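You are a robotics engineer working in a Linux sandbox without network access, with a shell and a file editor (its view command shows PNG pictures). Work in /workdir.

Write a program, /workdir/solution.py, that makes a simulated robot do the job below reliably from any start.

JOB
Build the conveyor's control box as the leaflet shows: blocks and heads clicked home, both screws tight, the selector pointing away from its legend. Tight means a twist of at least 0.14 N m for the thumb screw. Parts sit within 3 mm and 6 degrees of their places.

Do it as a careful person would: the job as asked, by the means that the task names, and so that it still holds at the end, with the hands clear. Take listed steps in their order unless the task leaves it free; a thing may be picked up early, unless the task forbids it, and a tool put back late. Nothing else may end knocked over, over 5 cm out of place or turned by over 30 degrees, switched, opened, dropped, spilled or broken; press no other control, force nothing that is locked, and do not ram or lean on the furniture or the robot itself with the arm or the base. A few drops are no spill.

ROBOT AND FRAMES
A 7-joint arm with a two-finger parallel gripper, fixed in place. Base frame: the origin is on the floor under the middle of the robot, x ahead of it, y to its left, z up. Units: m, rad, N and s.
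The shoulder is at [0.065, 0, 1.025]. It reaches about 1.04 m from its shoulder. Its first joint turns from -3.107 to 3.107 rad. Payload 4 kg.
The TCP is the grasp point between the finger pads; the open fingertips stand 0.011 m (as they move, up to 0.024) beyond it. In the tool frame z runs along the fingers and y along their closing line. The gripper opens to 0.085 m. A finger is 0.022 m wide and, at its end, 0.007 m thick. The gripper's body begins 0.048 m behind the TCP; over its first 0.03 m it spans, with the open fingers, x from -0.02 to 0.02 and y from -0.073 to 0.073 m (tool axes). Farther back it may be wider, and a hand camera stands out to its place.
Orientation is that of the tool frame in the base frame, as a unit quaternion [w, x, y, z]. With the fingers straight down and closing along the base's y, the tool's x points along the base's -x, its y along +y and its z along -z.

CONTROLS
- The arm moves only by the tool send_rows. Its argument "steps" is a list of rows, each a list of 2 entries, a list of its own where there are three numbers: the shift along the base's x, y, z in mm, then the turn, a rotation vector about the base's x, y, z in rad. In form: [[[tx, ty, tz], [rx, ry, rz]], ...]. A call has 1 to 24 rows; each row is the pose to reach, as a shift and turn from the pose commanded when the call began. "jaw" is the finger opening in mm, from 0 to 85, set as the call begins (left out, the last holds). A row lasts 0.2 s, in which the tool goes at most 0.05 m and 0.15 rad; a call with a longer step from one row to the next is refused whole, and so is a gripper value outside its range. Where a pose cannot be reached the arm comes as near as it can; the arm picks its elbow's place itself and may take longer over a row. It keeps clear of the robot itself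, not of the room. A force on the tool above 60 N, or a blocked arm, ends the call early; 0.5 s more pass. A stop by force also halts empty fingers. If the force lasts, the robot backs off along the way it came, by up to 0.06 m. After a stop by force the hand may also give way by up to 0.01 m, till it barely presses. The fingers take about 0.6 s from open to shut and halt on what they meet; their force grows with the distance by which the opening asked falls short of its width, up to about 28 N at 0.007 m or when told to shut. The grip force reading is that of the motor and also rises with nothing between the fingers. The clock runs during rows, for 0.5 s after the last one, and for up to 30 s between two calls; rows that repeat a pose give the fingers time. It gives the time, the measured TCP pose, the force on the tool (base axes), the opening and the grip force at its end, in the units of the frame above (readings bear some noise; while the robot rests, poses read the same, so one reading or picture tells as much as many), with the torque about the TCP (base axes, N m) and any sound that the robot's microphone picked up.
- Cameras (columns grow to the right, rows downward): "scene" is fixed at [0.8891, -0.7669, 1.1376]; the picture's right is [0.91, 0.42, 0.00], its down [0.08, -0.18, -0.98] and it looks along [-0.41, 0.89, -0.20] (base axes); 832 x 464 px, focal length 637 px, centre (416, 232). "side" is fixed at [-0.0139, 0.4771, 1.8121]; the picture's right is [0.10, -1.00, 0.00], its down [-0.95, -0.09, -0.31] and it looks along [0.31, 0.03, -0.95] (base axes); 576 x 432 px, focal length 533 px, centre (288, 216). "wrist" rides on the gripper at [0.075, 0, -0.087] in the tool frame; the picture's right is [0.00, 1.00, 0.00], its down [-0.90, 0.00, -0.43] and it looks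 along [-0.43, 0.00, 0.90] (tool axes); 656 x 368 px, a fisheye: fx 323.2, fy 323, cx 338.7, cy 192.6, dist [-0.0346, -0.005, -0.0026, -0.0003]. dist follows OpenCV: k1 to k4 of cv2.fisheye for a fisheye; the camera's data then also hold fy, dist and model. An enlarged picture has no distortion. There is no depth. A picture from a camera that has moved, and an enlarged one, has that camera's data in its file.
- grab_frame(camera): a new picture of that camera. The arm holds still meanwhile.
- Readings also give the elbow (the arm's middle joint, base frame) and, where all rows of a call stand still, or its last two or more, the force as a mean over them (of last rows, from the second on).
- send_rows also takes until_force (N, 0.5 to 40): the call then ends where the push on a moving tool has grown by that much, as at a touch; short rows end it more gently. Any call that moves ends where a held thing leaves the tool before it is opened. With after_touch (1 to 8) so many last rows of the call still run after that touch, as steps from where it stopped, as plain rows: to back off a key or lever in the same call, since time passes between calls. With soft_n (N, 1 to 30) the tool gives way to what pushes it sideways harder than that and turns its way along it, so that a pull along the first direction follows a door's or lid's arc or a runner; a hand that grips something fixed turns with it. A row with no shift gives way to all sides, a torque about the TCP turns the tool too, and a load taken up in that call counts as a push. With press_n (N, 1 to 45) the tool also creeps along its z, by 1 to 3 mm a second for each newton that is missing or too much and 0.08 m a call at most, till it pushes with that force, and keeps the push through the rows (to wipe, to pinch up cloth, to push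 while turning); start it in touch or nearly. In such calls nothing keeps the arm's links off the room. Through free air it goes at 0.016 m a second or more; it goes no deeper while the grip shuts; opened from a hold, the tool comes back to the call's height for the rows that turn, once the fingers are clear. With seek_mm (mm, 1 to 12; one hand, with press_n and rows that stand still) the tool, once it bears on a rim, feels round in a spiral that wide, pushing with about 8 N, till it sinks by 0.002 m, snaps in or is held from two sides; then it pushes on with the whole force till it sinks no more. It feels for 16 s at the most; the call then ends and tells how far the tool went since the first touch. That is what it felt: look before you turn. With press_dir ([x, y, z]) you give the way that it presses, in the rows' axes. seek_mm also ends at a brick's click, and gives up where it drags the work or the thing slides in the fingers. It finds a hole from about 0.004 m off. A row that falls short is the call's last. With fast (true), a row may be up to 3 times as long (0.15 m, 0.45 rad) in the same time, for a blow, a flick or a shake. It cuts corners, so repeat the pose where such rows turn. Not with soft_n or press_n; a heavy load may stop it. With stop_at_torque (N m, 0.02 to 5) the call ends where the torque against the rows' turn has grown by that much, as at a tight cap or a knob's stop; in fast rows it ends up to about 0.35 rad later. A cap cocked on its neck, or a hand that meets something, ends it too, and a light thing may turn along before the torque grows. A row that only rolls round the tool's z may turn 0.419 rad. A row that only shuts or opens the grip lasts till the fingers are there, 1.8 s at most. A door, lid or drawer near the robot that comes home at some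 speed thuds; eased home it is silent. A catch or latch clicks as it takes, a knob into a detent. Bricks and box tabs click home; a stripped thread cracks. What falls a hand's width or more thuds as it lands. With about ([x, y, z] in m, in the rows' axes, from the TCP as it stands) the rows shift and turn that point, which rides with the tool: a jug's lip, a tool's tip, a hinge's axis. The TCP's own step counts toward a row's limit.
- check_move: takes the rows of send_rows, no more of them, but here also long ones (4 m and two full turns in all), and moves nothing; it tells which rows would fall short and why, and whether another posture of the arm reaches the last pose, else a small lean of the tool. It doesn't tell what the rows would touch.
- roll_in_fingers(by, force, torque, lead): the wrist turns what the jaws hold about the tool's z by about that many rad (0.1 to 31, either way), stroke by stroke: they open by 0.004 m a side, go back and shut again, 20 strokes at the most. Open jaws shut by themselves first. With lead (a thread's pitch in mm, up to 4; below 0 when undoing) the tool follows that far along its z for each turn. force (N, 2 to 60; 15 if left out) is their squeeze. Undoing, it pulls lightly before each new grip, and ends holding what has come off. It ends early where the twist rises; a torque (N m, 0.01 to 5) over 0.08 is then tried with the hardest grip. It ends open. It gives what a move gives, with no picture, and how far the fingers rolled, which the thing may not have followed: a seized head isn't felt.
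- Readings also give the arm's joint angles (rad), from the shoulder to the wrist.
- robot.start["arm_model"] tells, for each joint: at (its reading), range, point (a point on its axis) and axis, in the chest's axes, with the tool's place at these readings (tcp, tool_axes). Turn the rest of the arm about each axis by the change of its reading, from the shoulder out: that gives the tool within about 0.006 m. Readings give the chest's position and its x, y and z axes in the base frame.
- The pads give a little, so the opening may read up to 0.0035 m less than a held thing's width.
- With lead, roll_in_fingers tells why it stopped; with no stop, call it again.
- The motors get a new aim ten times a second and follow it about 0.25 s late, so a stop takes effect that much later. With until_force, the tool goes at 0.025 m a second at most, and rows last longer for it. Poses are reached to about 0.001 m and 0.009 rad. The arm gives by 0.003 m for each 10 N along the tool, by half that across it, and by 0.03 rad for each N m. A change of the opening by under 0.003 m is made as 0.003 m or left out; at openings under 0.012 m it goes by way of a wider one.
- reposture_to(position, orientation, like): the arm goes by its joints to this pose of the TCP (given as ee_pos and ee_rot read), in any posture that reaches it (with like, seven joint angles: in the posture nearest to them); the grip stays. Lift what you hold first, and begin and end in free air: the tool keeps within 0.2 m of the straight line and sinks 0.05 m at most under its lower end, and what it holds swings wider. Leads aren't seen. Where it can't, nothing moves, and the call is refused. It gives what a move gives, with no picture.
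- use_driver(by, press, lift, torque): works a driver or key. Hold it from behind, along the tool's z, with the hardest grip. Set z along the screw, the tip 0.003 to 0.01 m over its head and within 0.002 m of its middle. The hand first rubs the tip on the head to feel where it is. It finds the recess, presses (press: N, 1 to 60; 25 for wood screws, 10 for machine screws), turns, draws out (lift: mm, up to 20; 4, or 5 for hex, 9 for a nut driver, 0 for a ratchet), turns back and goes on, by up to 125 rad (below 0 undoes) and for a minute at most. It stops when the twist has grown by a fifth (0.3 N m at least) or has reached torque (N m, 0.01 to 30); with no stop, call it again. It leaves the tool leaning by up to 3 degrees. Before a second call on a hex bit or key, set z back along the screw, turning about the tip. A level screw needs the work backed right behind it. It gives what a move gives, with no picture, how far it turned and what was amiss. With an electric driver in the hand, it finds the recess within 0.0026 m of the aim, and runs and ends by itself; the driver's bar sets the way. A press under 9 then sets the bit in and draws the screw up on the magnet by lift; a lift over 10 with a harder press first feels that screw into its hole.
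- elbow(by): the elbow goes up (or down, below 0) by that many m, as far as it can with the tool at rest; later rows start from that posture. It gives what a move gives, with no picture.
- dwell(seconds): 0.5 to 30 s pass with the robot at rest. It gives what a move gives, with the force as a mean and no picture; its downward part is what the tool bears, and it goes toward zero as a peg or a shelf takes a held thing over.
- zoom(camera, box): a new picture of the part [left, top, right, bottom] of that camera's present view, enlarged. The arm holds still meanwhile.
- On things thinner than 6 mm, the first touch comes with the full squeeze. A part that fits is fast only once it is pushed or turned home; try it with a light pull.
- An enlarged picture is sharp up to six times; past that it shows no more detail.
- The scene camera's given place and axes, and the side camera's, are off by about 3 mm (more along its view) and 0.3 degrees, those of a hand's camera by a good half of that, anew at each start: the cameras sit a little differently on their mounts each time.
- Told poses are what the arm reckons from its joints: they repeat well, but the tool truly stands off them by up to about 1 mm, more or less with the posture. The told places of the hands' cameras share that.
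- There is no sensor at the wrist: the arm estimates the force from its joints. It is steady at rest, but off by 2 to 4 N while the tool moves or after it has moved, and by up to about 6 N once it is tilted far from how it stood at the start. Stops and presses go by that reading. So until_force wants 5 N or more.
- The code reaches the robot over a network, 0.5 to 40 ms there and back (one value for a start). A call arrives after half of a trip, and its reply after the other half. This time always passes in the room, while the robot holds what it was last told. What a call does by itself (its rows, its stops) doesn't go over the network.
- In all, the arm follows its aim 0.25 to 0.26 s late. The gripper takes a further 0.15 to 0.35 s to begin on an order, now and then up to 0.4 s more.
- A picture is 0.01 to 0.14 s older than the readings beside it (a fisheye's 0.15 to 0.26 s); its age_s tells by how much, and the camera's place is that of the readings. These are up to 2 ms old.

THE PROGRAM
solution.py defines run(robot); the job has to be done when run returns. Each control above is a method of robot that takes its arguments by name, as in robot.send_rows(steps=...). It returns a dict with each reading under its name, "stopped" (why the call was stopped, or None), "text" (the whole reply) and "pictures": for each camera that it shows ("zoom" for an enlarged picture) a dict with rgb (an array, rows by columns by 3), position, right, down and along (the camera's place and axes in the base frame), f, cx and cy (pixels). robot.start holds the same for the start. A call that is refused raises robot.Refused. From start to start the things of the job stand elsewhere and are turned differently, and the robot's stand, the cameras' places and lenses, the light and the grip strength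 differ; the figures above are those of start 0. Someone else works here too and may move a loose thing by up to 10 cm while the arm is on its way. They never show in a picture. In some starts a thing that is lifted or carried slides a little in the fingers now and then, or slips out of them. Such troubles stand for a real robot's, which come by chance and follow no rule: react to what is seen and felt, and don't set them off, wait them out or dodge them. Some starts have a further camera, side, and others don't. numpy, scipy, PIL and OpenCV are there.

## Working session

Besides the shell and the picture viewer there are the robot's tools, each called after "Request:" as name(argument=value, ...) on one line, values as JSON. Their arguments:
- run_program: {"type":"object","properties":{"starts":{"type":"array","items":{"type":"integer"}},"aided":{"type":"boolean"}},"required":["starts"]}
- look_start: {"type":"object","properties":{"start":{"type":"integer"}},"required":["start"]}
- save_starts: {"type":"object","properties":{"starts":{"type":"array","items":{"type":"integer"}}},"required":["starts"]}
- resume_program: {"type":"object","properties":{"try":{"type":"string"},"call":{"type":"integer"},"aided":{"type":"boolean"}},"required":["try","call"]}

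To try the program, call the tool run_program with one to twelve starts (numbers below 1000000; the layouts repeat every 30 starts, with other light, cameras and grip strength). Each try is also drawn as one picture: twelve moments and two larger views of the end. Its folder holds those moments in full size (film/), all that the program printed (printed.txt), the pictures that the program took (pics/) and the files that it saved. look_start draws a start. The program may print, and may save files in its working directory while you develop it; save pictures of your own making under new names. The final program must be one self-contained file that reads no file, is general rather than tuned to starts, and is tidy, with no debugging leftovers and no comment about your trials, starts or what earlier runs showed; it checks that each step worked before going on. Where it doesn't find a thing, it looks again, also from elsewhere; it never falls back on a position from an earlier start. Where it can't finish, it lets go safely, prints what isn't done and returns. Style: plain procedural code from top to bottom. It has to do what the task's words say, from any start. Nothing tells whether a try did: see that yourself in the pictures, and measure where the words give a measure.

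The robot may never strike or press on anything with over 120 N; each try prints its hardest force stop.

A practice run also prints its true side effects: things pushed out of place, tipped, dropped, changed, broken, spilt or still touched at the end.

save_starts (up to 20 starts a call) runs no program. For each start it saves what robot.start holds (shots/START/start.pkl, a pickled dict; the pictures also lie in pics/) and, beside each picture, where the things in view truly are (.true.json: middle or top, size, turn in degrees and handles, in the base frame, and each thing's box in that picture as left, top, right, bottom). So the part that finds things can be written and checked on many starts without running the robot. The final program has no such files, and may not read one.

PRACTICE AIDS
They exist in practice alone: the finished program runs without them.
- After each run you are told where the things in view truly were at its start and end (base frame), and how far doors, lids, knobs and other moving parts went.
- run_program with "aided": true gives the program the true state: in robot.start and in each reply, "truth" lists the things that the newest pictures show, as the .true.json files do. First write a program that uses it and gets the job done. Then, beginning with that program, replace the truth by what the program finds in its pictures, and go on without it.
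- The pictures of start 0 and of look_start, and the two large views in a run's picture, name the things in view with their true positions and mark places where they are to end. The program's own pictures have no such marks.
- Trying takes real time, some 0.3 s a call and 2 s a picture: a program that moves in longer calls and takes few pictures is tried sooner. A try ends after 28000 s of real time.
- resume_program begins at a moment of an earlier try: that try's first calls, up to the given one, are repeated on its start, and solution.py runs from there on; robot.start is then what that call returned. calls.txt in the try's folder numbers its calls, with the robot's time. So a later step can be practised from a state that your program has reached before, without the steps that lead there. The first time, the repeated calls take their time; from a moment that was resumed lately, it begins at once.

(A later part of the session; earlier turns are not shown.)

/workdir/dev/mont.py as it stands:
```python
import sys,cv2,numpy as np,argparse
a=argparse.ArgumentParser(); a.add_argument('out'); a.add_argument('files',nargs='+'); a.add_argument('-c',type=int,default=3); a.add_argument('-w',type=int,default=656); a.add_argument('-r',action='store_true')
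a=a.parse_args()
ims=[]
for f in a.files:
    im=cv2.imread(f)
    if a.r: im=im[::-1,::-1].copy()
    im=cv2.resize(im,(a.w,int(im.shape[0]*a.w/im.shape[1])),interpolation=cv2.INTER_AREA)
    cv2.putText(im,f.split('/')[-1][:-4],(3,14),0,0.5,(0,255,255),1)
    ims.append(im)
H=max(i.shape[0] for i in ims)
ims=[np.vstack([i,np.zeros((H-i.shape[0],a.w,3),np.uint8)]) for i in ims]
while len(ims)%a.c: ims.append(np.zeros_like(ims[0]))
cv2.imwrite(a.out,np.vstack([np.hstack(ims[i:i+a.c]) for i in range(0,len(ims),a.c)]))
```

```bash
mkdir -p /workdir/src; cd /workdir; cat > src/00_head.py <<'EOF'
"""Builds the conveyor's control box: blocks, cover, thumb screws, legend plates, heads.

The hand camera finds every thing by fitting a small solid model to its pictures. Each part is
picked, measured in the fingers, set on its place under force control and looked at again.
A pose is a 4 x 4 matrix in the base frame; units are m, rad and N, shapes are given in mm.
"""
import cv2
import numpy as np
from scipy.spatial.transform import Rotation

MM = 0.001
X, Y, Z = np.eye(3)
DOWN = np.diag([-1.0, 1.0, -1.0])
SHOULDER = np.array([0.06, 0.0, 1.025])
UPPER_ARM, FOREARM, HAND_LENGTH = 0.4208, 0.3143, 0.3095

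# What the program knows: the robot, its last reading, the table, the things seen, what is held.
state = {}


# ---------------------------------------------------------------- poses

def pose(R=np.eye(3), p=(0, 0, 0)):
    T = np.eye(4)
    T[:3, :3], T[:3, 3] = R, p
    return T


def turn(vector):
    return cv2.Rodrigues(np.asarray(vector, float))[0]


def turn_of(R):
    return Rotation.from_matrix(R).as_rotvec()


def inverse(T):
    return pose(T[:3, :3].T, -T[:3, :3].T @ T[:3, 3])


def carry(T, points):
    return np.asarray(points, float) @ T[:3, :3].T + T[:3, 3]


def shifted(T, shift):
    return pose(T[:3, :3], T[:3, 3] + shift)


def turned_about(T, R, point):
    return pose(R @ T[:3, :3], R @ (T[:3, 3] - point) + point)


def length(v):
    return np.linalg.norm(v, axis=-1)


def unit(v):
    return v / np.maximum(length(v), 1e-12)[..., None]


def wrap(angle):
    return (angle + np.pi) % (2 * np.pi) - np.pi


def angle_between(a, b):
    return np.arctan2(length(np.cross(a, b)), a @ b)


def swing(a, b):
    """The rotation vector of the shortest turn from direction a to direction b."""
    axis = np.cross(a, b)
    return (unit(axis) if length(axis) > 1e-9 else X) * angle_between(a, b)


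def bearing(point):
    return np.arctan2(point[1] - SHOULDER[1], point[0] - SHOULDER[0])


def outward(point):
    return unit((point - SHOULDER) * (1, 1, 0))

EOF
cat > src/10_models.py <<'EOF'

# ---------------------------------------------------------------- shapes

TABLE, GREY, DARK, GREEN, RED, BLUE, YELLOW, WOOD, OTHER = range(9)
ANY = -1
ARC = np.linspace(0, 2 * np.pi, 33)
CUBE = np.array([(x, y, z) for x in (-1, 1) for y in (-1, 1) for z in (-1, 1)], float)


def frame(x, y, z):
    """A level rectangle as a closed line."""
    return np.array([(x[i], y[j], z) for i, j in ((0, 0), (1, 0), (1, 1), (0, 1), (0, 0))]) * MM


def ring(radius, z, x=0.0, y=0.0):
    return np.stack([x + radius * np.cos(ARC), y + radius * np.sin(ARC), z + 0 * ARC], 1) * MM


def box(colour, x, y, z, sharp=True):
    """A solid box; the edges of a sharp one can be fitted to a picture."""
    low, high = np.array([x, y, z], float).T * MM
    middle, half = (low + high) / 2, (high - low) / 2
    lines = [frame(x, y, z[0]), frame(x, y, z[1])]
    lines += [np.array([(a, b, z[0]), (a, b, z[1])]) * MM for a in x for b in y]
    return dict(colour=colour, middle=middle, half=half, round=False, sharp=sharp,
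                corners=middle + CUBE * half, lines=lines if sharp else [])


def rod(colour, radius, z, x=0.0, y=0.0, sharp=True):
    """A solid upright cylinder."""
    lines = [ring(radius, z[0], x, y), ring(radius, z[1], x, y)]
    return dict(colour=colour, middle=np.array([x, y, (z[0] + z[1]) / 2]) * MM, round=True,
                half=np.array([radius, radius, (z[1] - z[0]) / 2]) * MM, sharp=sharp,
                corners=np.vstack([line[:-1:2] for line in lines]), lines=lines if sharp else [])


def around(half, middle=0.0):
    return middle - half, middle + half


def along_line(line, spacing):
    """Evenly spaced points of a line, and its direction at each."""
    steps = np.diff(line, axis=0)
    run = np.r_[0, np.cumsum(length(steps))]
    count = max(1, round(run[-1] / spacing))
    at = (np.arange(count) + 0.5) / count * run[-1]
    index = np.searchsorted(run, at) - 1
    direction = unit(steps)[index]
    return line[index] + direction * (at - run[index])[:, None], direction


def shape(colour, solids, marks=(), rests=((0, 0, 0),), turns=1, spacing=1.0):
    """A thing's model: solids from the bottom up, painted marks, the ways it can lie (rotation
    vectors in degrees) and how often it repeats in a turn about its z (0: it is round)."""
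    samples = [along_line(line, spacing * MM)
               for line in [line for solid in solids for line in solid['lines']] + list(marks)]
    corners = np.vstack([solid['corners'] for solid in solids])
    middle = (corners.min(0) + corners.max(0)) / 2
    return dict(colour=colour, solids=solids, corners=corners, middle=middle, turns=turns,
                radius=length(corners - middle).max(), spacing=spacing * MM,
                points=np.vstack([s[0] for s in samples]),
                directions=np.vstack([s[1] for s in samples]),
                rests=[turn(np.radians(rest)) for rest in rests])


def block_shape(colour, plunger):
    solids = [box(colour, around(5.9), around(17.9), (0, 27.9))]
    heads = (-12, 12) if plunger else (-12, 0, 12)
    solids += [rod(ANY, 2.8, (27.9, 28.2), y=y) for y in heads]
    if plunger:
        solids.append(rod(plunger, 3, (27.9, 32.9)))
    rests = [(0, 0, 0), (0, 90, 0), (90, 0, 0)] + ([] if plunger else [(180, 0, 0)])
    return shape(colour, solids, rests=rests, turns=2)


def plate_shape(colour):
    bars = [((-20, 20), (-27, -14.4)), ((-20, 20), (14.4, 20)),
            ((-20, -14.4), around(14.4)), ((14.4, 20), around(14.4))]
    marks = box(colour, around(20), (-27, 20), (0, 4))['lines']
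    marks += [frame(around(14.4), around(14.4), z) for z in (0, 3)]
    return shape(colour, [box(colour, x, y, (0, 4), sharp=False) for x, y in bars], marks,
                 rests=[(0, 0, 0), (180, 0, 0)])


def head_shape(colour, top, marks=(), rests=(), turns=0):
    solids = [rod(DARK, 10.8, (0, 14)), rod(ANY, 16.5, (14, 23))] + top
    return shape(colour, solids, marks, [(0, 0, 0)] + list(rests), turns)


POCKETS = [(-59, 'green block'), (-37, 'lamp block'), (-11, 'green block'), (11, 'green block'),
           (37, 'red block'), (59, 'red block'), (80, 'terminal block')]
POSTS = (-96, 96)
BOSSES = [(-48, 'green plate', 'button head'), (0, 'white plate', 'selector head'),
          (48, 'yellow plate', 'mushroom head')]
BLOCK_COLOURS = {'green block': GREEN, 'lamp block': GREY, 'red block': RED,
                 'terminal block': BLUE}

SHAPES = {
    'base': shape(
        GREY,
        [box(GREY, around(140), around(42), (0, 8)), box(GREY, around(109), around(30), (8, 12))]
        + [box(BLOCK_COLOURS[kind], around(5, x), around(16), (11, 12)) for x, kind in POCKETS]
        + [box(ANY, around(104), y, (12, 20), sharp=False) for y in ((-25, -22), (22, 25))]
        + [box(GREY, around(6, x), around(6), (12, 62)) for x in POSTS],
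        [ring(2.2, 61, x) for x in POSTS], spacing=2),
    'cover': shape(
        GREY,
        [box(DARK, (109, 133), around(9), (16, 34), sharp=False),
         box(GREY, around(109), around(30), (0, 54))]
        + [box(GREY, around(14, x), around(14), (54, 58)) for x, _, _ in BOSSES]
        + [rod(ANY, 11.2, (57, 57.1), x, sharp=False) for x, _, _ in BOSSES],
        [ring(11.2, 57, x) for x, _, _ in BOSSES] + [ring(2.5, 53.9, x) for x in POSTS],
        rests=[(0, 0, 0)], spacing=2),
    'green block': block_shape(GREEN, DARK),
    'red block': block_shape(RED, DARK),
    'lamp block': block_shape(GREY, ANY),
    'terminal block': block_shape(BLUE, None),
    'screw': shape(GREY, [rod(ANY, 2, (0, 14)), rod(ANY, 9.3, (14, 27.8)),
                          rod(GREY, 9, (27.8, 28), sharp=False)],
                   rests=[(0, 0, 0), (0, 90, 0), (0, 180, 0)], turns=0, spacing=0.7),
    'green plate': plate_shape(GREEN),
    'white plate': plate_shape(GREY),
    'yellow plate': plate_shape(YELLOW),
    'button head': head_shape(GREEN, [rod(GREEN, 12, (23, 27.5))], [ring(14.5, 24)],
                              [(0, 90, 0), (0, 180, 0)]),
    'selector head': head_shape(DARK, [rod(DARK, 13, (23, 28)),
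                                       box(DARK, around(4.5), around(16), (28, 42)),
                                       box(GREY, around(1.2), (4, 16), (41.9, 42))],
                                [ring(14.5, 24)], [(0, 90, 0)], turns=1),
    'mushroom head': head_shape(RED, [rod(RED, 11, (23, 31), sharp=False), rod(RED, 18, (31, 39)),
                                      rod(RED, 12, (39, 44), sharp=False)], [],
                                [(0, 90, 0), (0, 180, 0)]),
    'drilled rack': shape(WOOD, [box(WOOD, around(120), around(25), (0, 20))], turns=2, spacing=3),
    'slotted rack': shape(
        WOOD, [box(WOOD, around(100), around(35), (0, 6))]
        + [box(WOOD, around(2, x), around(20), (6, 16)) for x in np.linspace(-80, 80, 6)],
        turns=2, spacing=3),
}

EOF
cat > src/20_camera.py <<'EOF'

# ---------------------------------------------------------------- pictures

def view_of(picture):
    """A picture with its camera's pose (x right, y down, z along) and lens."""
    axes = np.array([picture[name] for name in ('right', 'down', 'along')], float).T
    u, _, v = np.linalg.svd(axes)
    told = pose(u @ v, picture['position'])
    return dict(rgb=picture['rgb'], told=told, camera=told,
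                focal=np.array([picture['f'], picture.get('fy', picture['f'])]),
                centre=np.array([picture['cx'], picture['cy']]) - 0.5,
                dist=picture['dist'] if picture.get('model') == 'fisheye' else None)


def bent(view, angle):
    return angle * (1 + sum(k * angle ** (2 * i + 2) for i, k in enumerate(view['dist'])))


def project(view, points):
    local = (points - view['camera'][:3, 3]) @ view['camera'][:3, :3]
    across, depth = local[..., :2], local[..., 2:]
    if view['dist'] is None:
        return across / np.maximum(depth, 1e-3) * view['focal'] + view['centre']
    angle = np.arctan2(length(across)[..., None], depth)
    return unit(across) * bent(view, np.minimum(angle, 1.6)) * view['focal'] + view['centre']


def ray(view, pixel):
    across = (np.asarray(pixel, float) - view['centre']) / view['focal']
    if view['dist'] is None:
        return view['camera'][:3, :3] @ unit(np.r_[across, 1])
    angle = length(across)
    for _ in range(6):
        angle += length(across) - bent(view, angle)
    return view['camera'][:3, :3] @ np.r_[unit(across) * np.sin(angle), np.cos(angle)]


def at_height(view, pixel, z):
    eye, direction = view['camera'][:3, 3], ray(view, pixel)
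    return eye + direction * (z - eye[2]) / min(direction[2], -0.05)


def in_picture(view, pixels, margin=0):
    size = np.array(view['rgb'].shape[1::-1])
    return ((pixels >= margin) & (pixels <= size - 1 - margin)).all(-1)


def sample(image, pixels, how=cv2.INTER_LINEAR, outside=0):
    maps = pixels.astype(np.float32)
    return cv2.remap(image, maps[..., 0], maps[..., 1], how, borderValue=outside)


def teal(rgb):
    """Where a picture shows the table's mat, under any colour cast."""
    hue, saturation, value = cv2.split(cv2.cvtColor(cv2.blur(rgb, (3, 3)), cv2.COLOR_RGB2HSV))
    return (hue > 73) & (hue < 100) & (saturation > 50) & (saturation < 150) & (value > 35)


def find_table(views):
    """The mat's rectangle: a pose with x away from the robot and y along it, and half its size."""
    cell = 0.01
    ticks = np.arange(-1.5, 1.5, cell)
    grid = np.stack(np.meshgrid(ticks, ticks, [state['z']]), -1)[:, :, 0]
    mat = np.zeros(grid.shape[:2], np.uint8)
    for view in views:
        mat |= sample(teal(view['rgb']).astype(np.uint8), project(view, grid), cv2.INTER_NEAREST)
    mat = cv2.morphologyEx(mat, cv2.MORPH_OPEN, np.ones((3, 3), np.uint8))
    outlines = cv2.findContours(mat, cv2.RETR_EXTERNAL, cv2.CHAIN_APPROX_SIMPLE)[0]
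    if not outlines:
        return None
    middle, size, degrees = cv2.minAreaRect(max(outlines, key=cv2.contourArea))
    middle = np.r_[np.array(middle) * cell + ticks[0], state['z']]
    R = turn(Z * np.radians(degrees + (90 if size[0] > size[1] else 0)))
    if R[:, 0] @ (middle - SHOULDER) < 0:
        R = turn(Z * np.pi) @ R
    return pose(R, middle), np.sort(size) * cell / 2

EOF
cat > src/40_arm.py <<'EOF'

# ---------------------------------------------------------------- the arm

def call(control, **arguments):
    """Uses one of the robot's controls and keeps its readings."""
    reply = getattr(state['robot'], control)(**arguments)
    if 'ee_pos' in reply:
        state['reading'] = reply
    return reply


def tool():
    w, x, y, z = state['reading']['ee_rot']
    return pose(Rotation.from_quat([x, y, z, w]).as_matrix(), state['reading']['ee_pos'])


def gap():
    return state['reading']['finger_gap']


def tip_depth(opening):
    """How far the fingertips stand beyond the TCP at an opening."""
    return np.sqrt(0.05715 ** 2 - (opening / 2 - 0.0053) ** 2) - 0.0325


def wrist_of(T):
    return T[:3, 3] - HAND_LENGTH * T[:3, 2]


def lean_of(T):
    return swing(-Z, T[:3, 2])


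def roll_of(T):
    """The last joint's angle, roughly; it is zero with the camera facing away from the robot."""
    level = turn(-lean_of(T)) @ T[:3, 0]
    return wrap(np.arctan2(level[1], level[0]) - bearing(wrist_of(T)))


def tool_pose(position, lean, roll):
    wrist = position + HAND_LENGTH * turn(lean) @ Z
    return pose(turn(lean) @ turn(Z * (bearing(wrist) + roll + np.pi)) @ DOWN, position)


def posture(T):
    """Joint angles for a tool pose with the elbow above the line from shoulder to wrist."""
    arm = wrist_of(T) - SHOULDER
    span = min(length(arm), UPPER_ARM + FOREARM - 1e-4)
    bend = np.arccos((span ** 2 - UPPER_ARM ** 2 - FOREARM ** 2) / (2 * UPPER_ARM * FOREARM))
    lift = angle_between(Z, arm) - np.arcsin(FOREARM * np.sin(bend) / span)
    heading = bearing(wrist_of(T))
    local = (turn(Z * heading) @ turn(Y * (lift + bend))).T @ T[:3, 2]
    side = 1 if local[0] >= 0 else -1
    spin = np.arctan2(side * local[1], side * local[0])
    nod = side * angle_between(Z, local)
    hand = (turn(Z * heading) @ turn(Y * (lift + bend)) @ turn(Z * spin) @ turn(Y * nod)).T
    last = hand @ T[:3, 0]
    return np.array([heading, lift, 0, bend, -spin, nod, np.arctan2(last[1], -last[0])])


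def reachable(T, span=0.722):
    arm = wrist_of(T) - SHOULDER
    return (0.27 < length(arm) < span and length(arm[:2]) > 0.14 and abs(roll_of(T)) < 2.8
            and abs(posture(T)[5]) < 1.97)


def drawn_in(T, span=0.722):
    """The pose moved level toward the robot as far as it takes to come within reach."""
    wrist = wrist_of(T)
    room = np.sqrt(max(span ** 2 - (wrist[2] - SHOULDER[2]) ** 2, 0.01))
    return shifted(T, -outward(wrist) * max(0, length((wrist - SHOULDER)[:2]) - room))


def follow(path, rest=0, **options):
    """Sends poses as rows, with some rows at rest at the end; returns the last reply."""
    path = list(path) + [path[-1]] * rest
    origin = tool()
    for first in range(0, len(path), 24):
        rows = [[((T[:3, 3] - origin[:3, 3]) / MM).tolist(),
                 turn_of(T[:3, :3] @ origin[:3, :3].T).tolist()] for T in path[first:first + 24]]
        reply = call('send_rows', steps=rows, **options)
        if reply['stopped']:
            break
        origin = path[first:first + 24][-1]
    return reply


def paced(curve, step=0.04, angle=0.13):
    """Poses along curve(0..1), one for each row, with a gentle start and end."""
    fine = np.linspace(0, 1, 25)
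    poses = [curve(s) for s in fine]
    cost = [max(length(b[:3, 3] - a[:3, 3]) / step,
                length(turn_of(b[:3, :3] @ a[:3, :3].T)) / angle, 1e-6)
            for a, b in zip(poses, poses[1:])]
    run = np.r_[0, np.cumsum(cost)]
    rows = np.ones(int(np.ceil(run[-1] + (run[-1] > 0.5))))
    rows[[0, -1]] = 0.5
    return [curve(s) for s in np.interp(np.cumsum(rows) / rows.sum() * run[-1], run, fine)]


def straight(a, b):
    rotation = turn_of(b[:3, :3] @ a[:3, :3].T)
    return lambda s: pose(turn(rotation * s) @ a[:3, :3], a[:3, 3] + s * (b[:3, 3] - a[:3, 3]))


def sweep(a, b):
    """A line between two poses on which the last joint stays inside its range."""
    rolls = np.array([roll_of(a), roll_of(b)])
    joint = state['reading']['joint angles'][6]
    if abs(rolls[0]) > 2.6 and rolls[0] * joint < 0:
        rolls[0] += 2 * np.pi * np.sign(joint)
    leans = lean_of(a), lean_of(b)
    return lambda s: drawn_in(tool_pose(a[:3, 3] + s * (b[:3, 3] - a[:3, 3]),
                                        leans[0] + s * (leans[1] - leans[0]),
                                        rolls[0] + s * (rolls[1] - rolls[0])), 0.73)


def reposture(T):
    x, y, z, w = Rotation.from_matrix(T[:3, :3]).as_quat().tolist()
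    call('reposture_to', position=T[:3, 3].tolist(), orientation=[w, x, y, z],
         like=posture(T).tolist())


def aimed(eye, target, side):
    """The tool pose that has the camera at eye, the target clear of the fingers and y near side."""
    sight = unit(target - eye)
    y = unit(side - (side @ sight) * sight)
    R = np.stack([np.cross(y, sight), y, sight], 1) @ turn(Y * 0.27)
    return pose(R, eye - R @ state['mount'][:3, 3])


def hand_view(picture):
    view = view_of(picture)
    view.update(camera=view['told'] @ state['mount_error'], tool=tool(), gap=gap())
    return view


def glance():
    return hand_view(call('grab_frame', camera='wrist')['pictures']['wrist'])

EOF
cat > dev/t_survey.py <<'EOF'
import pickle
def run(robot):
    state.update(robot=robot, reading=robot.start, z=0.74, mount_error=np.eye(4))
    starts=[view_of(p) for p in robot.start['pictures'].values()]
    state['mount']=inverse(tool())@view_of(robot.start['pictures']['wrist'])['told']
    table,half=find_table(starts[:2])
    print('table',table[:3,3].round(3),np.degrees(np.arctan2(table[1,0],table[0,0])).round(1),half)
    views=[]
    for i,y in enumerate(np.linspace(-1,1,7)*(half[1]-0.13)):
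        target=carry(table,[0.24-half[0],y,0]); eye=target+Z*0.40
        while not reachable(aimed(eye,target,table[:3,0])): eye=eye-outward(eye)*0.01
        T=aimed(eye,target,table[:3,0])
        if i==0:
            follow(paced(straight(tool(),shifted(tool(),Z*max(0,1.06-tool()[2,3])))))
            reposture(T)
        r=follow(paced(sweep(tool(),T)),rest=1)
        print(r['stopped'],r['joint angles'],posture(T).round(2),round(roll_of(T),2),((tool()-T)[:3,3]*1000).round(1))
        views.append(glance())
    table,half=find_table(views)
    print('table',table[:3,3].round(3),np.degrees(np.arctan2(table[1,0],table[0,0])).round(1),half)
    pickle.dump(views,open('survey.pkl','wb'))
EOF
cat src/00_head.py src/10_models.py src/20_camera.py src/40_arm.py dev/t_survey.py > solution.py
python3 - <<'EOF'
exec(open('/workdir/solution.py').read())
import pickle
np.set_printoptions(precision=3,suppress=True,linewidth=200)
state['z']=0.74
for s in range(30):
    d=pickle.load(open(f'/workdir/shots/{s}/start.pkl','rb'))
    vs=[view_of(p) for p in d['pictures'].values()]
    o=[]
    for v in (vs[:2],vs):
        t,h=find_table(v); o+=[t[:2,3],round(np.degrees(np.arctan2(t[1,0],t[0,0]))),h]
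    if s%3==0: print(s,*o)
for R,p,q in [(Rotation.from_quat([-0.371, 0.895, 0.095,0.228]).as_matrix(),[0.4506, 0.58, 1.0006],[1.063, 0.644, 0.068, 1.215, 0.096, 0.799, 2.859]),(Rotation.from_quat([0.924, 0.383, 0.0,0]).as_matrix(),[0.3798, 0.2001, 0.7511],[0.826, 0.696, 0.38, 2.107, -0.597, 0.443, 0.808])]:
    print(posture(pose(R,p)),roll_of(pose(R,p)),q)
EOF
```

```text
0 [0.47 0.51] 45 [0.361 0.615] [0.47 0.51] 45 [0.361 0.615]
3 [0.448 0.528] 45 [0.357 0.58 ] [0.46  0.515] 45 [0.357 0.598]
6 [0.472 0.486] 46 [0.368 0.602] [0.468 0.498] 45 [0.371 0.615]
9 [0.393 0.503] 45 [0.357 0.608] [0.393 0.503] 45 [0.357 0.608]
12 [0.457 0.507] 45 [0.368 0.602] [0.459 0.506] 45 [0.368 0.604]
15 [0.43 0.47] 45 [0.354 0.608] [0.43 0.47] 45 [0.354 0.608]
18 [0.403 0.508] 45 [0.354 0.612] [0.403 0.508] 45 [0.354 0.612]
21 [0.59 0.09] 0 [0.35 0.6 ] [0.59 0.09] 0 [0.35 0.6 ]
24 [0.64  0.132] 1 [0.358 0.595] [0.64 0.14] 0 [0.36 0.6 ]
27 [0.625 0.085] 0 [0.355 0.595] [0.63  0.085] 0 [0.36  0.595]
[1.029 0.645 0.    1.213 0.159 0.803 2.816] 2.8988226924448837 [1.063, 0.644, 0.068, 1.215, 0.096, 0.799, 2.859]
[ 0.559  0.675  0.     2.094 -0.     0.372  0.227] 0.2267856982170091 [0.826, 0.696, 0.38, 2.107, -0.597, 0.443, 0.808]
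```

Request:
run_program(starts=[1,3,9,18,23,26])

```text
start 1: the program ran to its end; ended at 28 s after 16 calls; force stops 0; side effects: none; picture: runs/007_start1/film.png
truly, at the start (base frame, m): control box base middle [0.527, 0.123, 0.771], turned -85.0 degrees; control box cover middle [0.679, -0.284, 0.769], turned 70.0 degrees; green legend plate middle [0.448, 0.323, 0.742], turned -35.0 degrees; white legend plate middle [0.42, 0.262, 0.742], turned 129.0 degrees; yellow legend plate middle [0.497, 0.418, 0.742], turned -23.0 degrees; green contact block middle [0.443, 0.578, 0.756], turned 40.0 degrees; lamp block middle [0.554, 0.643, 0.756], turned 118.0 degrees; green contact block middle [0.341, 0.485, 0.756], turned 40.0 degrees; green contact block middle [0.646, 0.226, 0.756], turned -124.0 degrees; red contact block middle [0.634, 0.305, 0.756], turned -71.0 degrees; red contact block middle [0.436, 0.48, 0.756], turned -80.0 degrees; terminal block middle [0.359, 0.19, 0.754], turned -22.0 degrees; thumb screw middle [0.569, -0.138, 0.754], turned -147.0 degrees; thumb screw middle [0.376, 0.055, 0.754], turned -86.0 degrees; green button head middle [0.342, -0.086, 0.754], turned -132.0 degrees; selector head middle [0.394, -0.363, 0.761], turned 70.0 degrees
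truly, at the end (base frame, m): control box base middle [0.527, 0.123, 0.771], turned -85.0 degrees; control box cover middle [0.679, -0.284, 0.769], turned 70.0 degrees; green legend plate middle [0.448, 0.323, 0.742], turned -35.0 degrees; white legend plate middle [0.42, 0.262, 0.742], turned 129.0 degrees; yellow legend plate middle [0.497, 0.418, 0.742], turned -23.0 degrees; green contact block middle [0.443, 0.578, 0.756], turned 40.0 degrees; lamp block middle [0.554, 0.643, 0.756], turned 118.0 degrees; green contact block middle [0.341, 0.485, 0.756], turned 40.0 degrees; green contact block middle [0.646, 0.226, 0.756], turned -124.0 degrees; red contact block middle [0.634, 0.305, 0.756], turned -71.0 degrees; red contact block middle [0.436, 0.48, 0.756], turned -80.0 degrees; terminal block middle [0.359, 0.19, 0.754], turned -22.0 degrees; thumb screw middle [0.569, -0.138, 0.754], turned -147.0 degrees; thumb screw middle [0.376, 0.055, 0.754], turned -86.0 degrees; green button head middle [0.342, -0.086, 0.754], turned -132.0 degrees; selector head middle [0.394, -0.363, 0.761], turned 70.0 degrees
table [0.63  0.135 0.74 ] -0.0 [0.36  0.605]
None [-0.826, 0.88, -0.033, 0.557, -0.175, 1.869, 2.342] [-0.81  0.88  0.    0.55 -0.2   1.88  2.34] 2.39 [-0.2  0.1 -0.2]
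None [-0.644, 0.595, -0.075, 1.101, -0.175, 1.592, 2.154] [-0.61  0.59  0.    1.1  -0.22  1.6   2.19] 2.18 [0.5 0.4 0.5]
None [-0.407, 0.421, -0.11, 1.396, -0.216, 1.414, 1.922] [-0.33  0.42  0.    1.4  -0.26  1.42  1.95] 1.9 [-0.6 -0.4 -0.4]
None [-0.129, 0.368, -0.192, 1.482, -0.213, 1.293, 1.58] [ 0.01  0.36  0.    1.49 -0.28  1.3   1.64] 1.56 [ 0.1 -0.   0.3]
None [0.185, 0.433, -0.246, 1.391, -0.154, 1.22, 1.211] [ 0.35  0.42  0.    1.39 -0.27  1.25  1.3 ] 1.22 [ 0.   0.  -0.1]
None [0.494, 0.625, -0.246, 1.073, -0.072, 1.29, 0.904] [ 0.62  0.61  0.    1.08 -0.23  1.3   1.  ] 0.95 [ 0.   0.2 -0.1]
None [0.766, 0.908, -0.183, 0.525, -0.035, 1.48, 0.709] [ 0.81  0.9   0.    0.52 -0.19  1.49  0.75] 0.76 [ 0.2 -0.1 -0.1]
table [0.645 0.135 0.74 ] -0.0 [0.345 0.595]

start 3: the program ran to its end; ended at 17 s after 16 calls; force stops 0; side effects: none; picture: runs/007_start3/film.png
truly, at the start (base frame, m): control box base middle [0.32, 0.471, 0.771], turned -125.0 degrees; control box cover middle [0.761, 0.333, 0.769], turned -174.0 degrees; green legend plate middle [0.239, 0.688, 0.754], turned 48.0 degrees; white legend plate middle [0.431, 0.625, 0.742], turned 32.0 degrees; yellow legend plate middle [0.137, 0.817, 0.742], turned 26.0 degrees; green contact block middle [0.255, 0.55, 0.756], turned -86.0 degrees; lamp block middle [0.036, 0.542, 0.756], turned -161.0 degrees; green contact block middle [0.067, 0.584, 0.756], turned -33.0 degrees; green contact block middle [0.298, 0.28, 0.756], turned -106.0 degrees; red contact block middle [0.128, 0.417, 0.756], turned -124.0 degrees; red contact block middle [0.194, 0.628, 0.756], turned -88.0 degrees; terminal block middle [0.137, 0.542, 0.754], turned 152.0 degrees; thumb screw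 middle [0.725, 0.162, 0.754], turned 96.0 degrees; thumb screw middle [0.494, 0.441, 0.754], turned 12.0 degrees; green button head middle [0.403, 0.248, 0.754], turned 100.0 degrees; selector head middle [0.66, 0.195, 0.761], turned -161.0 degrees
truly, at the end (base frame, m): control box base middle [0.32, 0.471, 0.771], turned -125.0 degrees; control box cover middle [0.761, 0.333, 0.769], turned -174.0 degrees; green legend plate middle [0.239, 0.688, 0.754], turned 48.0 degrees; white legend plate middle [0.431, 0.625, 0.742], turned 32.0 degrees; yellow legend plate middle [0.137, 0.817, 0.742], turned 26.0 degrees; green contact block middle [0.255, 0.55, 0.756], turned -86.0 degrees; lamp block middle [0.036, 0.542, 0.756], turned -161.0 degrees; green contact block middle [0.067, 0.584, 0.756], turned -33.0 degrees; green contact block middle [0.298, 0.28, 0.756], turned -106.0 degrees; red contact block middle [0.128, 0.417, 0.756], turned -124.0 degrees; red contact block middle [0.194, 0.628, 0.756], turned -88.0 degrees; terminal block middle [0.137, 0.542, 0.754], turned 152.0 degrees; thumb screw middle [0.725, 0.162, 0.754], turned 96.0 degrees; thumb screw middle [0.494, 0.441, 0.754], turned 12.0 degrees; green button head middle [0.403, 0.248, 0.754], turned 100.0 degrees; selector head middle [0.66, 0.195, 0.761], turned -161.0 degrees
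table [0.448 0.528 0.74 ] 45.0 [0.35708893 0.5798275 ]
None [0.03, 0.906, 0.005, 0.483, -0.227, 1.806, 2.299] [ 0.03  0.92  0.    0.46 -0.22  1.82  2.29] 2.34 [ 0.   0.2 -0.3]
None [0.218, 0.836, -0.019, 0.649, -0.222, 1.796, 2.093] [ 0.23  0.83  0.    0.66 -0.23  1.79  2.1 ] 2.13 [-0.4  0.7  0.5]
None [0.419, 0.63, -0.063, 1.044, -0.223, 1.553, 1.894] [ 0.45  0.63  0.    1.05 -0.26  1.56  1.92] 1.9 [ 0.1 -0.1 -0. ]
None [0.663, 0.559, -0.112, 1.171, -0.209, 1.431, 1.63] [ 0.72  0.55  0.    1.18 -0.27  1.43  1.67] 1.63 [-0.2 -0.2 -0.2]
None [0.939, 0.583, -0.119, 1.131, -0.202, 1.363, 1.36] [ 1.    0.58  0.    1.13 -0.27  1.38  1.4 ] 1.35 [-0.  -0.1  0.2]
None [1.204, 0.733, -0.122, 0.86, -0.154, 1.424, 1.077] [ 1.25  0.72  0.    0.87 -0.24  1.43  1.12] 1.1 [-0.2  0.1 -0.8]
None [1.419, 0.923, -0.112, 0.494, -0.126, 1.506, 0.876] [ 1.45  0.92  0.    0.5  -0.22  1.51  0.9 ] 0.91 [ 0.7 -0.   0.4]
table [0.465 0.52  0.74 ] 45.0 [0.35001785 0.59750523]

start 9: the program ran to its end; ended at 16 s after 16 calls; force stops 0; side effects: none; picture: runs/007_start9/film.png
truly, at the start (base frame, m): control box base middle [0.287, 0.496, 0.771], turned -132.0 degrees; control box cover middle [0.673, 0.33, 0.769], turned 40.0 degrees; green legend plate middle [-0.072, 0.57, 0.742], turned 59.0 degrees; white legend plate middle [0.315, 0.668, 0.742], turned 30.0 degrees; yellow legend plate middle [0.133, 0.478, 0.742], turned 70.0 degrees; green contact block middle [0.109, 0.353, 0.756], turned 145.0 degrees; lamp block middle [0.071, 0.524, 0.756], turned 173.0 degrees; green contact block middle [0.186, 0.321, 0.756], turned 64.0 degrees; green contact block middle [0.238, 0.24, 0.756], turned -6.0 degrees; red contact block middle [0.087, 0.608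, 0.756], turned 21.0 degrees; red contact block middle [0.021, 0.618, 0.756], turned -151.0 degrees; terminal block middle [0.138, 0.829, 0.754], turned 36.0 degrees; thumb screw middle [0.52, 0.451, 0.754], turned 119.0 degrees; thumb screw middle [0.362, 0.133, 0.754], turned -128.0 degrees; green button head middle [0.515, 0.064, 0.754], turned -136.0 degrees; selector head middle [0.326, 0.273, 0.761], turned 61.0 degrees
truly, at the end (base frame, m): control box base middle [0.287, 0.496, 0.771], turned -132.0 degrees; control box cover middle [0.673, 0.33, 0.769], turned 40.0 degrees; green legend plate middle [-0.072, 0.57, 0.742], turned 59.0 degrees; white legend plate middle [0.315, 0.668, 0.742], turned 30.0 degrees; yellow legend plate middle [0.133, 0.478, 0.742], turned 70.0 degrees; green contact block middle [0.109, 0.353, 0.756], turned 145.0 degrees; lamp block middle [0.071, 0.524, 0.756], turned 173.0 degrees; green contact block middle [0.186, 0.321, 0.756], turned 64.0 degrees; green contact block middle [0.238, 0.24, 0.756], turned -6.0 degrees; red contact block middle [0.087, 0.608, 0.756], turned 21.0 degrees; red contact block middle [0.021, 0.618, 0.756], turned -151.0 degrees; terminal block middle [0.138, 0.829, 0.754], turned 36.0 degrees; thumb screw middle [0.52, 0.451, 0.754], turned 119.0 degrees; thumb screw middle [0.362, 0.133, 0.754], turned -128.0 degrees; green button head middle [0.515, 0.064, 0.754], turned -136.0 degrees; selector head middle [0.326, 0.273, 0.761], turned 61.0 degrees
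table [0.393 0.503 0.74 ] 45.0 [0.35708893 0.60811176]
None [-0.037, 0.89, -0.031, 0.527, -0.178, 1.841, 2.346] [-0.03  0.89  0.    0.52 -0.2   1.85  2.35] 2.39 [ 0.1 -0.1 -0.5]
None [0.143, 0.679, -0.072, 0.956, -0.183, 1.656, 2.147] [ 0.18  0.68  0.    0.95 -0.22  1.66  2.18] 2.18 [-0.5  0.3  0.3]
None [0.375, 0.492, -0.099, 1.285, -0.213, 1.459, 1.925] [ 0.44  0.49  0.    1.29 -0.26  1.46  1.96] 1.92 [ 0.2 -0.3 -0. ]
None [0.646, 0.426, -0.175, 1.393, -0.202, 1.33, 1.602] [ 0.76  0.41  0.    1.4  -0.28  1.34  1.66] 1.6 [-0.3  0.3 -0. ]
None [0.967, 0.48, -0.188, 1.312, -0.175, 1.272, 1.271] [ 1.09  0.47  0.    1.32 -0.27  1.28  1.34] 1.27 [ 0.6 -0.6 -0.5]
None [1.271, 0.653, -0.195, 1.012, -0.096, 1.325, 0.958] [ 1.36  0.64  0.    1.02 -0.23  1.34  1.03] 1.0 [0.  0.7 0.6]
None [1.525, 0.948, -0.164, 0.443, -0.049, 1.531, 0.74] [ 1.56  0.95  0.    0.43 -0.19  1.55  0.78] 0.8 [-0.3 -0.4 -0.9]
table [0.395 0.52  0.74 ] 45.0 [0.35001785 0.59750523]

start 18: the program ran to its end; ended at 17 s after 16 calls; force stops 0; side effects: none; picture: runs/007_start18/film.png
truly, at the start (base frame, m): control box base middle [0.329, 0.423, 0.771], turned -48.0 degrees; control box cover middle [0.679, 0.296, 0.769], turned 102.0 degrees; green legend plate middle [0.211, 0.601, 0.745], turned 33.0 degrees; white legend plate middle [0.076, 0.425, 0.742], turned -128.0 degrees; yellow legend plate middle [0.193, 0.662, 0.758], turned 1.0 degrees; green contact block middle [0.05, 0.612, 0.756], turned -48.0 degrees; lamp block middle [0.08, 0.504, 0.756], turned -75.0 degrees; green contact block middle [-0.053, 0.723, 0.756], turned -83.0 degrees; green contact block middle [0.173, 0.329, 0.756], turned 17.0 degrees; red contact block middle [0.017, 0.528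, 0.756], turned -77.0 degrees; red contact block middle [0.272, 0.825, 0.756], turned 170.0 degrees; terminal block middle [0.234, 0.753, 0.754], turned -15.0 degrees; thumb screw middle [0.359, 0.221, 0.754], turned 160.0 degrees; thumb screw middle [0.336, 0.529, 0.754], turned -29.0 degrees; green button head middle [0.443, 0.1, 0.754], turned 114.0 degrees; selector head middle [0.502, 0.027, 0.761], turned 72.0 degrees
truly, at the end (base frame, m): control box base middle [0.329, 0.423, 0.771], turned -48.0 degrees; control box cover middle [0.679, 0.296, 0.769], turned 102.0 degrees; green legend plate middle [0.211, 0.601, 0.745], turned 33.0 degrees; white legend plate middle [0.076, 0.425, 0.742], turned -128.0 degrees; yellow legend plate middle [0.193, 0.662, 0.758], turned 1.0 degrees; green contact block middle [0.05, 0.612, 0.756], turned -48.0 degrees; lamp block middle [0.08, 0.504, 0.756], turned -75.0 degrees; green contact block middle [-0.053, 0.723, 0.756], turned -83.0 degrees; green contact block middle [0.173, 0.329, 0.756], turned 17.0 degrees; red contact block middle [0.017, 0.528, 0.756], turned -77.0 degrees; red contact block middle [0.272, 0.825, 0.756], turned 170.0 degrees; terminal block middle [0.234, 0.753, 0.754], turned -15.0 degrees; thumb screw middle [0.359, 0.221, 0.754], turned 160.0 degrees; thumb screw middle [0.336, 0.529, 0.754], turned -29.0 degrees; green button head middle [0.443, 0.1, 0.754], turned 114.0 degrees; selector head middle [0.502, 0.027, 0.761], turned 72.0 degrees
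table [0.403 0.508 0.74 ] 45.0 [0.35355339 0.61164738]
None [-0.037, 0.897, -0.031, 0.504, -0.19, 1.836, 2.342] [-0.02  0.89  0.    0.51 -0.21  1.83  2.35] 2.39 [-0.1 -0.9  0.8]
None [0.157, 0.726, -0.063, 0.866, -0.18, 1.7, 2.147] [ 0.18  0.72  0.    0.87 -0.22  1.7   2.16] 2.17 [-0.5 -0.1 -0.1]
None [0.384, 0.525, -0.089, 1.225, -0.218, 1.482, 1.922] [ 0.44  0.52  0.    1.23 -0.25  1.49  1.95] 1.92 [-0.2  0.2  0.2]
None [0.654, 0.454, -0.157, 1.347, -0.202, 1.342, 1.604] [ 0.75  0.45  0.    1.35 -0.28  1.36  1.66] 1.6 [ 0.8  0.3 -0.4]
None [0.965, 0.51, -0.178, 1.26, -0.182, 1.295, 1.278] [ 1.07  0.5   0.    1.27 -0.27  1.31  1.34] 1.28 [-0.4  0.2 -0.3]
None [1.265, 0.688, -0.18, 0.948, -0.105, 1.365, 0.977] [ 1.35  0.67  0.    0.96 -0.23  1.37  1.04] 1.01 [ 0.  -0.3 -0.1]
None [1.506, 0.927, -0.157, 0.49, -0.063, 1.484, 0.77] [ 1.54  0.92  0.    0.49 -0.2   1.49  0.81] 0.82 [-0.4  0.2  0.5]
table [0.395 0.52  0.74 ] 45.0 [0.35001785 0.59750523]

start 23: the program ran to its end; ended at 28 s after 16 calls; force stops 0; side effects: none; picture: runs/007_start23/film.png
truly, at the start (base frame, m): control box base middle [0.53, 0.045, 0.771], turned -83.0 degrees; control box cover middle [0.664, -0.281, 0.769], turned -86.0 degrees; green legend plate middle [0.464, 0.289, 0.742], turned -172.0 degrees; white legend plate middle [0.434, 0.491, 0.742], turned -45.0 degrees; yellow legend plate middle [0.667, 0.273, 0.755], turned -50.0 degrees; green contact block middle [0.414, 0.149, 0.756], turned -33.0 degrees; lamp block middle [0.373, 0.016, 0.756], turned 151.0 degrees; green contact block middle [0.635, 0.091, 0.756], turned -8.0 degrees; green contact block middle [0.523, 0.247, 0.756], turned 111.0 degrees; red contact block middle [0.728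, 0.35, 0.756], turned -15.0 degrees; red contact block middle [0.533, 0.302, 0.756], turned -128.0 degrees; terminal block middle [0.356, 0.174, 0.754], turned 161.0 degrees; thumb screw middle [0.341, -0.318, 0.754], turned -28.0 degrees; thumb screw middle [0.438, -0.052, 0.754], turned 89.0 degrees; green button head middle [0.396, -0.259, 0.754], turned 42.0 degrees; selector head middle [0.36, -0.369, 0.761], turned 174.0 degrees
truly, at the end (base frame, m): control box base middle [0.53, 0.045, 0.771], turned -83.0 degrees; control box cover middle [0.664, -0.281, 0.769], turned -86.0 degrees; green legend plate middle [0.464, 0.289, 0.742], turned -172.0 degrees; white legend plate middle [0.434, 0.491, 0.742], turned -45.0 degrees; yellow legend plate middle [0.667, 0.273, 0.755], turned -50.0 degrees; green contact block middle [0.414, 0.149, 0.756], turned -33.0 degrees; lamp block middle [0.373, 0.016, 0.756], turned 151.0 degrees; green contact block middle [0.635, 0.091, 0.756], turned -8.0 degrees; green contact block middle [0.523, 0.247, 0.756], turned 111.0 degrees; red contact block middle [0.728, 0.35, 0.756], turned -15.0 degrees; red contact block middle [0.533, 0.302, 0.756], turned -128.0 degrees; terminal block middle [0.356, 0.174, 0.754], turned 161.0 degrees; thumb screw middle [0.341, -0.318, 0.754], turned -28.0 degrees; thumb screw middle [0.438, -0.052, 0.754], turned 89.0 degrees; green button head middle [0.396, -0.259, 0.754], turned 42.0 degrees; selector head middle [0.36, -0.369, 0.761], turned 174.0 degrees
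table [0.645 0.02  0.74 ] -0.0 [0.345 0.61 ]
None [-0.915, 0.927, -0.021, 0.419, -0.175, 1.81, 2.459] [-0.91  0.93  0.    0.42 -0.2   1.81  2.46] 2.51 [-0.3 -0.7 -0. ]
None [-0.742, 0.92, -0.04, 0.48, -0.185, 1.913, 2.244] [-0.73  0.92  0.    0.48 -0.21  1.92  2.25] 2.3 [ 0.7  0.5 -0. ]
None [-0.534, 0.597, -0.037, 1.096, -0.213, 1.574, 2.082] [-0.51  0.6   0.    1.09 -0.23  1.59  2.1 ] 2.08 [-0.7  0.2  0.5]
None [-0.295, 0.469, -0.105, 1.321, -0.225, 1.419, 1.813] [-0.23  0.46  0.    1.33 -0.27  1.42  1.85] 1.8 [ 0.7 -0.  -0.8]
None [0.017, 0.44, -0.133, 1.365, -0.216, 1.309, 1.491] [ 0.1   0.43  0.    1.37 -0.28  1.32  1.54] 1.47 [ 0.3 -0.1  0.1]
None [0.318, 0.543, -0.168, 1.203, -0.161, 1.288, 1.152] [ 0.41  0.53  0.    1.21 -0.26  1.3   1.22] 1.16 [-0.4  0.8 -0.4]
None [0.599, 0.768, -0.154, 0.791, -0.096, 1.414, 0.876] [ 0.66  0.76  0.    0.79 -0.22  1.42  0.93] 0.91 [-0.5 -1.2 -0. ]
table [0.645 0.035 0.74 ] -0.0 [0.345 0.595]

start 26: the program ran to its end; ended at 16 s after 16 calls; force stops 0; side effects: none; picture: runs/007_start26/film.png
truly, at the start (base frame, m): control box base middle [0.421, 0.53, 0.771], turned 142.0 degrees; control box cover middle [0.777, 0.26, 0.769], turned -34.0 degrees; green legend plate middle [0.02, 0.653, 0.742], turned 157.0 degrees; white legend plate middle [0.042, 0.709, 0.742], turned -134.0 degrees; yellow legend plate middle [0.252, 0.651, 0.742], turned 66.0 degrees; green contact block middle [0.309, 0.316, 0.756], turned -103.0 degrees; lamp block middle [0.328, 0.461, 0.756], turned 87.0 degrees; green contact block middle [0.137, 0.694, 0.756], turned -76.0 degrees; green contact block middle [0.451, 0.326, 0.756], turned -122.0 degrees; red contact block middle [0.259, 0.527, 0.756],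 turned -33.0 degrees; red contact block middle [0.273, 0.355, 0.756], turned -174.0 degrees; terminal block middle [0.16, 0.57, 0.754], turned -16.0 degrees; thumb screw middle [0.679, 0.405, 0.754], turned -85.0 degrees; thumb screw middle [0.602, 0.346, 0.754], turned 19.0 degrees; green button head middle [0.394, 0.288, 0.754], turned -53.0 degrees; selector head middle [0.552, 0.136, 0.761], turned 124.0 degrees
truly, at the end (base frame, m): control box base middle [0.421, 0.53, 0.771], turned 142.0 degrees; control box cover middle [0.777, 0.26, 0.769], turned -34.0 degrees; green legend plate middle [0.02, 0.653, 0.742], turned 157.0 degrees; white legend plate middle [0.042, 0.709, 0.742], turned -134.0 degrees; yellow legend plate middle [0.252, 0.651, 0.742], turned 66.0 degrees; green contact block middle [0.309, 0.316, 0.756], turned -103.0 degrees; lamp block middle [0.328, 0.461, 0.756], turned 87.0 degrees; green contact block middle [0.137, 0.694, 0.756], turned -76.0 degrees; green contact block middle [0.451, 0.326, 0.756], turned -122.0 degrees; red contact block middle [0.259, 0.527, 0.756], turned -33.0 degrees; red contact block middle [0.273, 0.355, 0.756], turned -174.0 degrees; terminal block middle [0.16, 0.57, 0.754], turned -16.0 degrees; thumb screw middle [0.679, 0.405, 0.754], turned -85.0 degrees; thumb screw middle [0.602, 0.346, 0.754], turned 19.0 degrees; green button head middle [0.394, 0.288, 0.754], turned -53.0 degrees; selector head middle [0.552, 0.136, 0.761], turned 124.0 degrees
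table [0.49  0.545 0.74 ] 45.0 [0.37123108 0.60457623]
None [-0.003, 0.874, -0.005, 0.536, -0.227, 1.702, 2.367] [ 0.    0.88  0.    0.52 -0.23  1.71  2.35] 2.39 [-0.7  0.1 -0. ]
None [0.188, 0.894, -0.019, 0.525, -0.225, 1.817, 2.112] [ 0.19  0.89  0.    0.53 -0.24  1.82  2.12] 2.17 [0.3 0.4 0. ]
None [0.403, 0.735, -0.054, 0.848, -0.218, 1.651, 1.904] [ 0.43  0.73  0.    0.85 -0.25  1.65  1.92] 1.93 [-0.4  0.4  0.4]
None [0.644, 0.634, -0.096, 1.038, -0.213, 1.492, 1.653] [ 0.69  0.63  0.    1.04 -0.27  1.5   1.69] 1.66 [ 0.4 -0.4 -0.1]
None [0.93, 0.654, -0.091, 1.002, -0.211, 1.433, 1.377] [ 0.98  0.65  0.    1.   -0.27  1.44  1.41] 1.38 [-0.7 -0.2  0. ]
None [1.199, 0.81, -0.093, 0.705, -0.168, 1.504, 1.101] [ 1.23  0.81  0.    0.71 -0.24  1.51  1.13] 1.13 [ 0.1 -0.  -0.2]
None [1.396, 0.906, -0.093, 0.546, -0.152, 1.428, 0.916] [ 1.42  0.9   0.    0.55 -0.23  1.43  0.94] 0.94 [ 0.3 -0.2  0.2]
table [0.498 0.558 0.74 ] 45.0 [0.35708893 0.60104076]
```

```bash
cd /workdir; ls runs/007_start9 runs/007_start9/pics | head -30 | tr '\n' ' '; python3 dev/mont.py pics/a.png $(ls runs/007_start9/pics/0*wrist.png | tail -n 7 | head -6) -c 3
```

```text
runs/007_start9: calls.txt film film.png pics printed.txt solution.py survey.pkl  runs/007_start9/pics: 000_scene.json 000_scene.png 000_side.json 000_side.png 000_wrist.json 000_wrist.png 005_wrist.json 005_wrist.png 007_wrist.json 007_wrist.png 009_wrist.json 009_wrist.png 012_wrist.json 012_wrist.png 014_wrist.json 014_wrist.png 016_wrist.json 016_wrist.png 019_wrist.json 019_wrist.png 
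```

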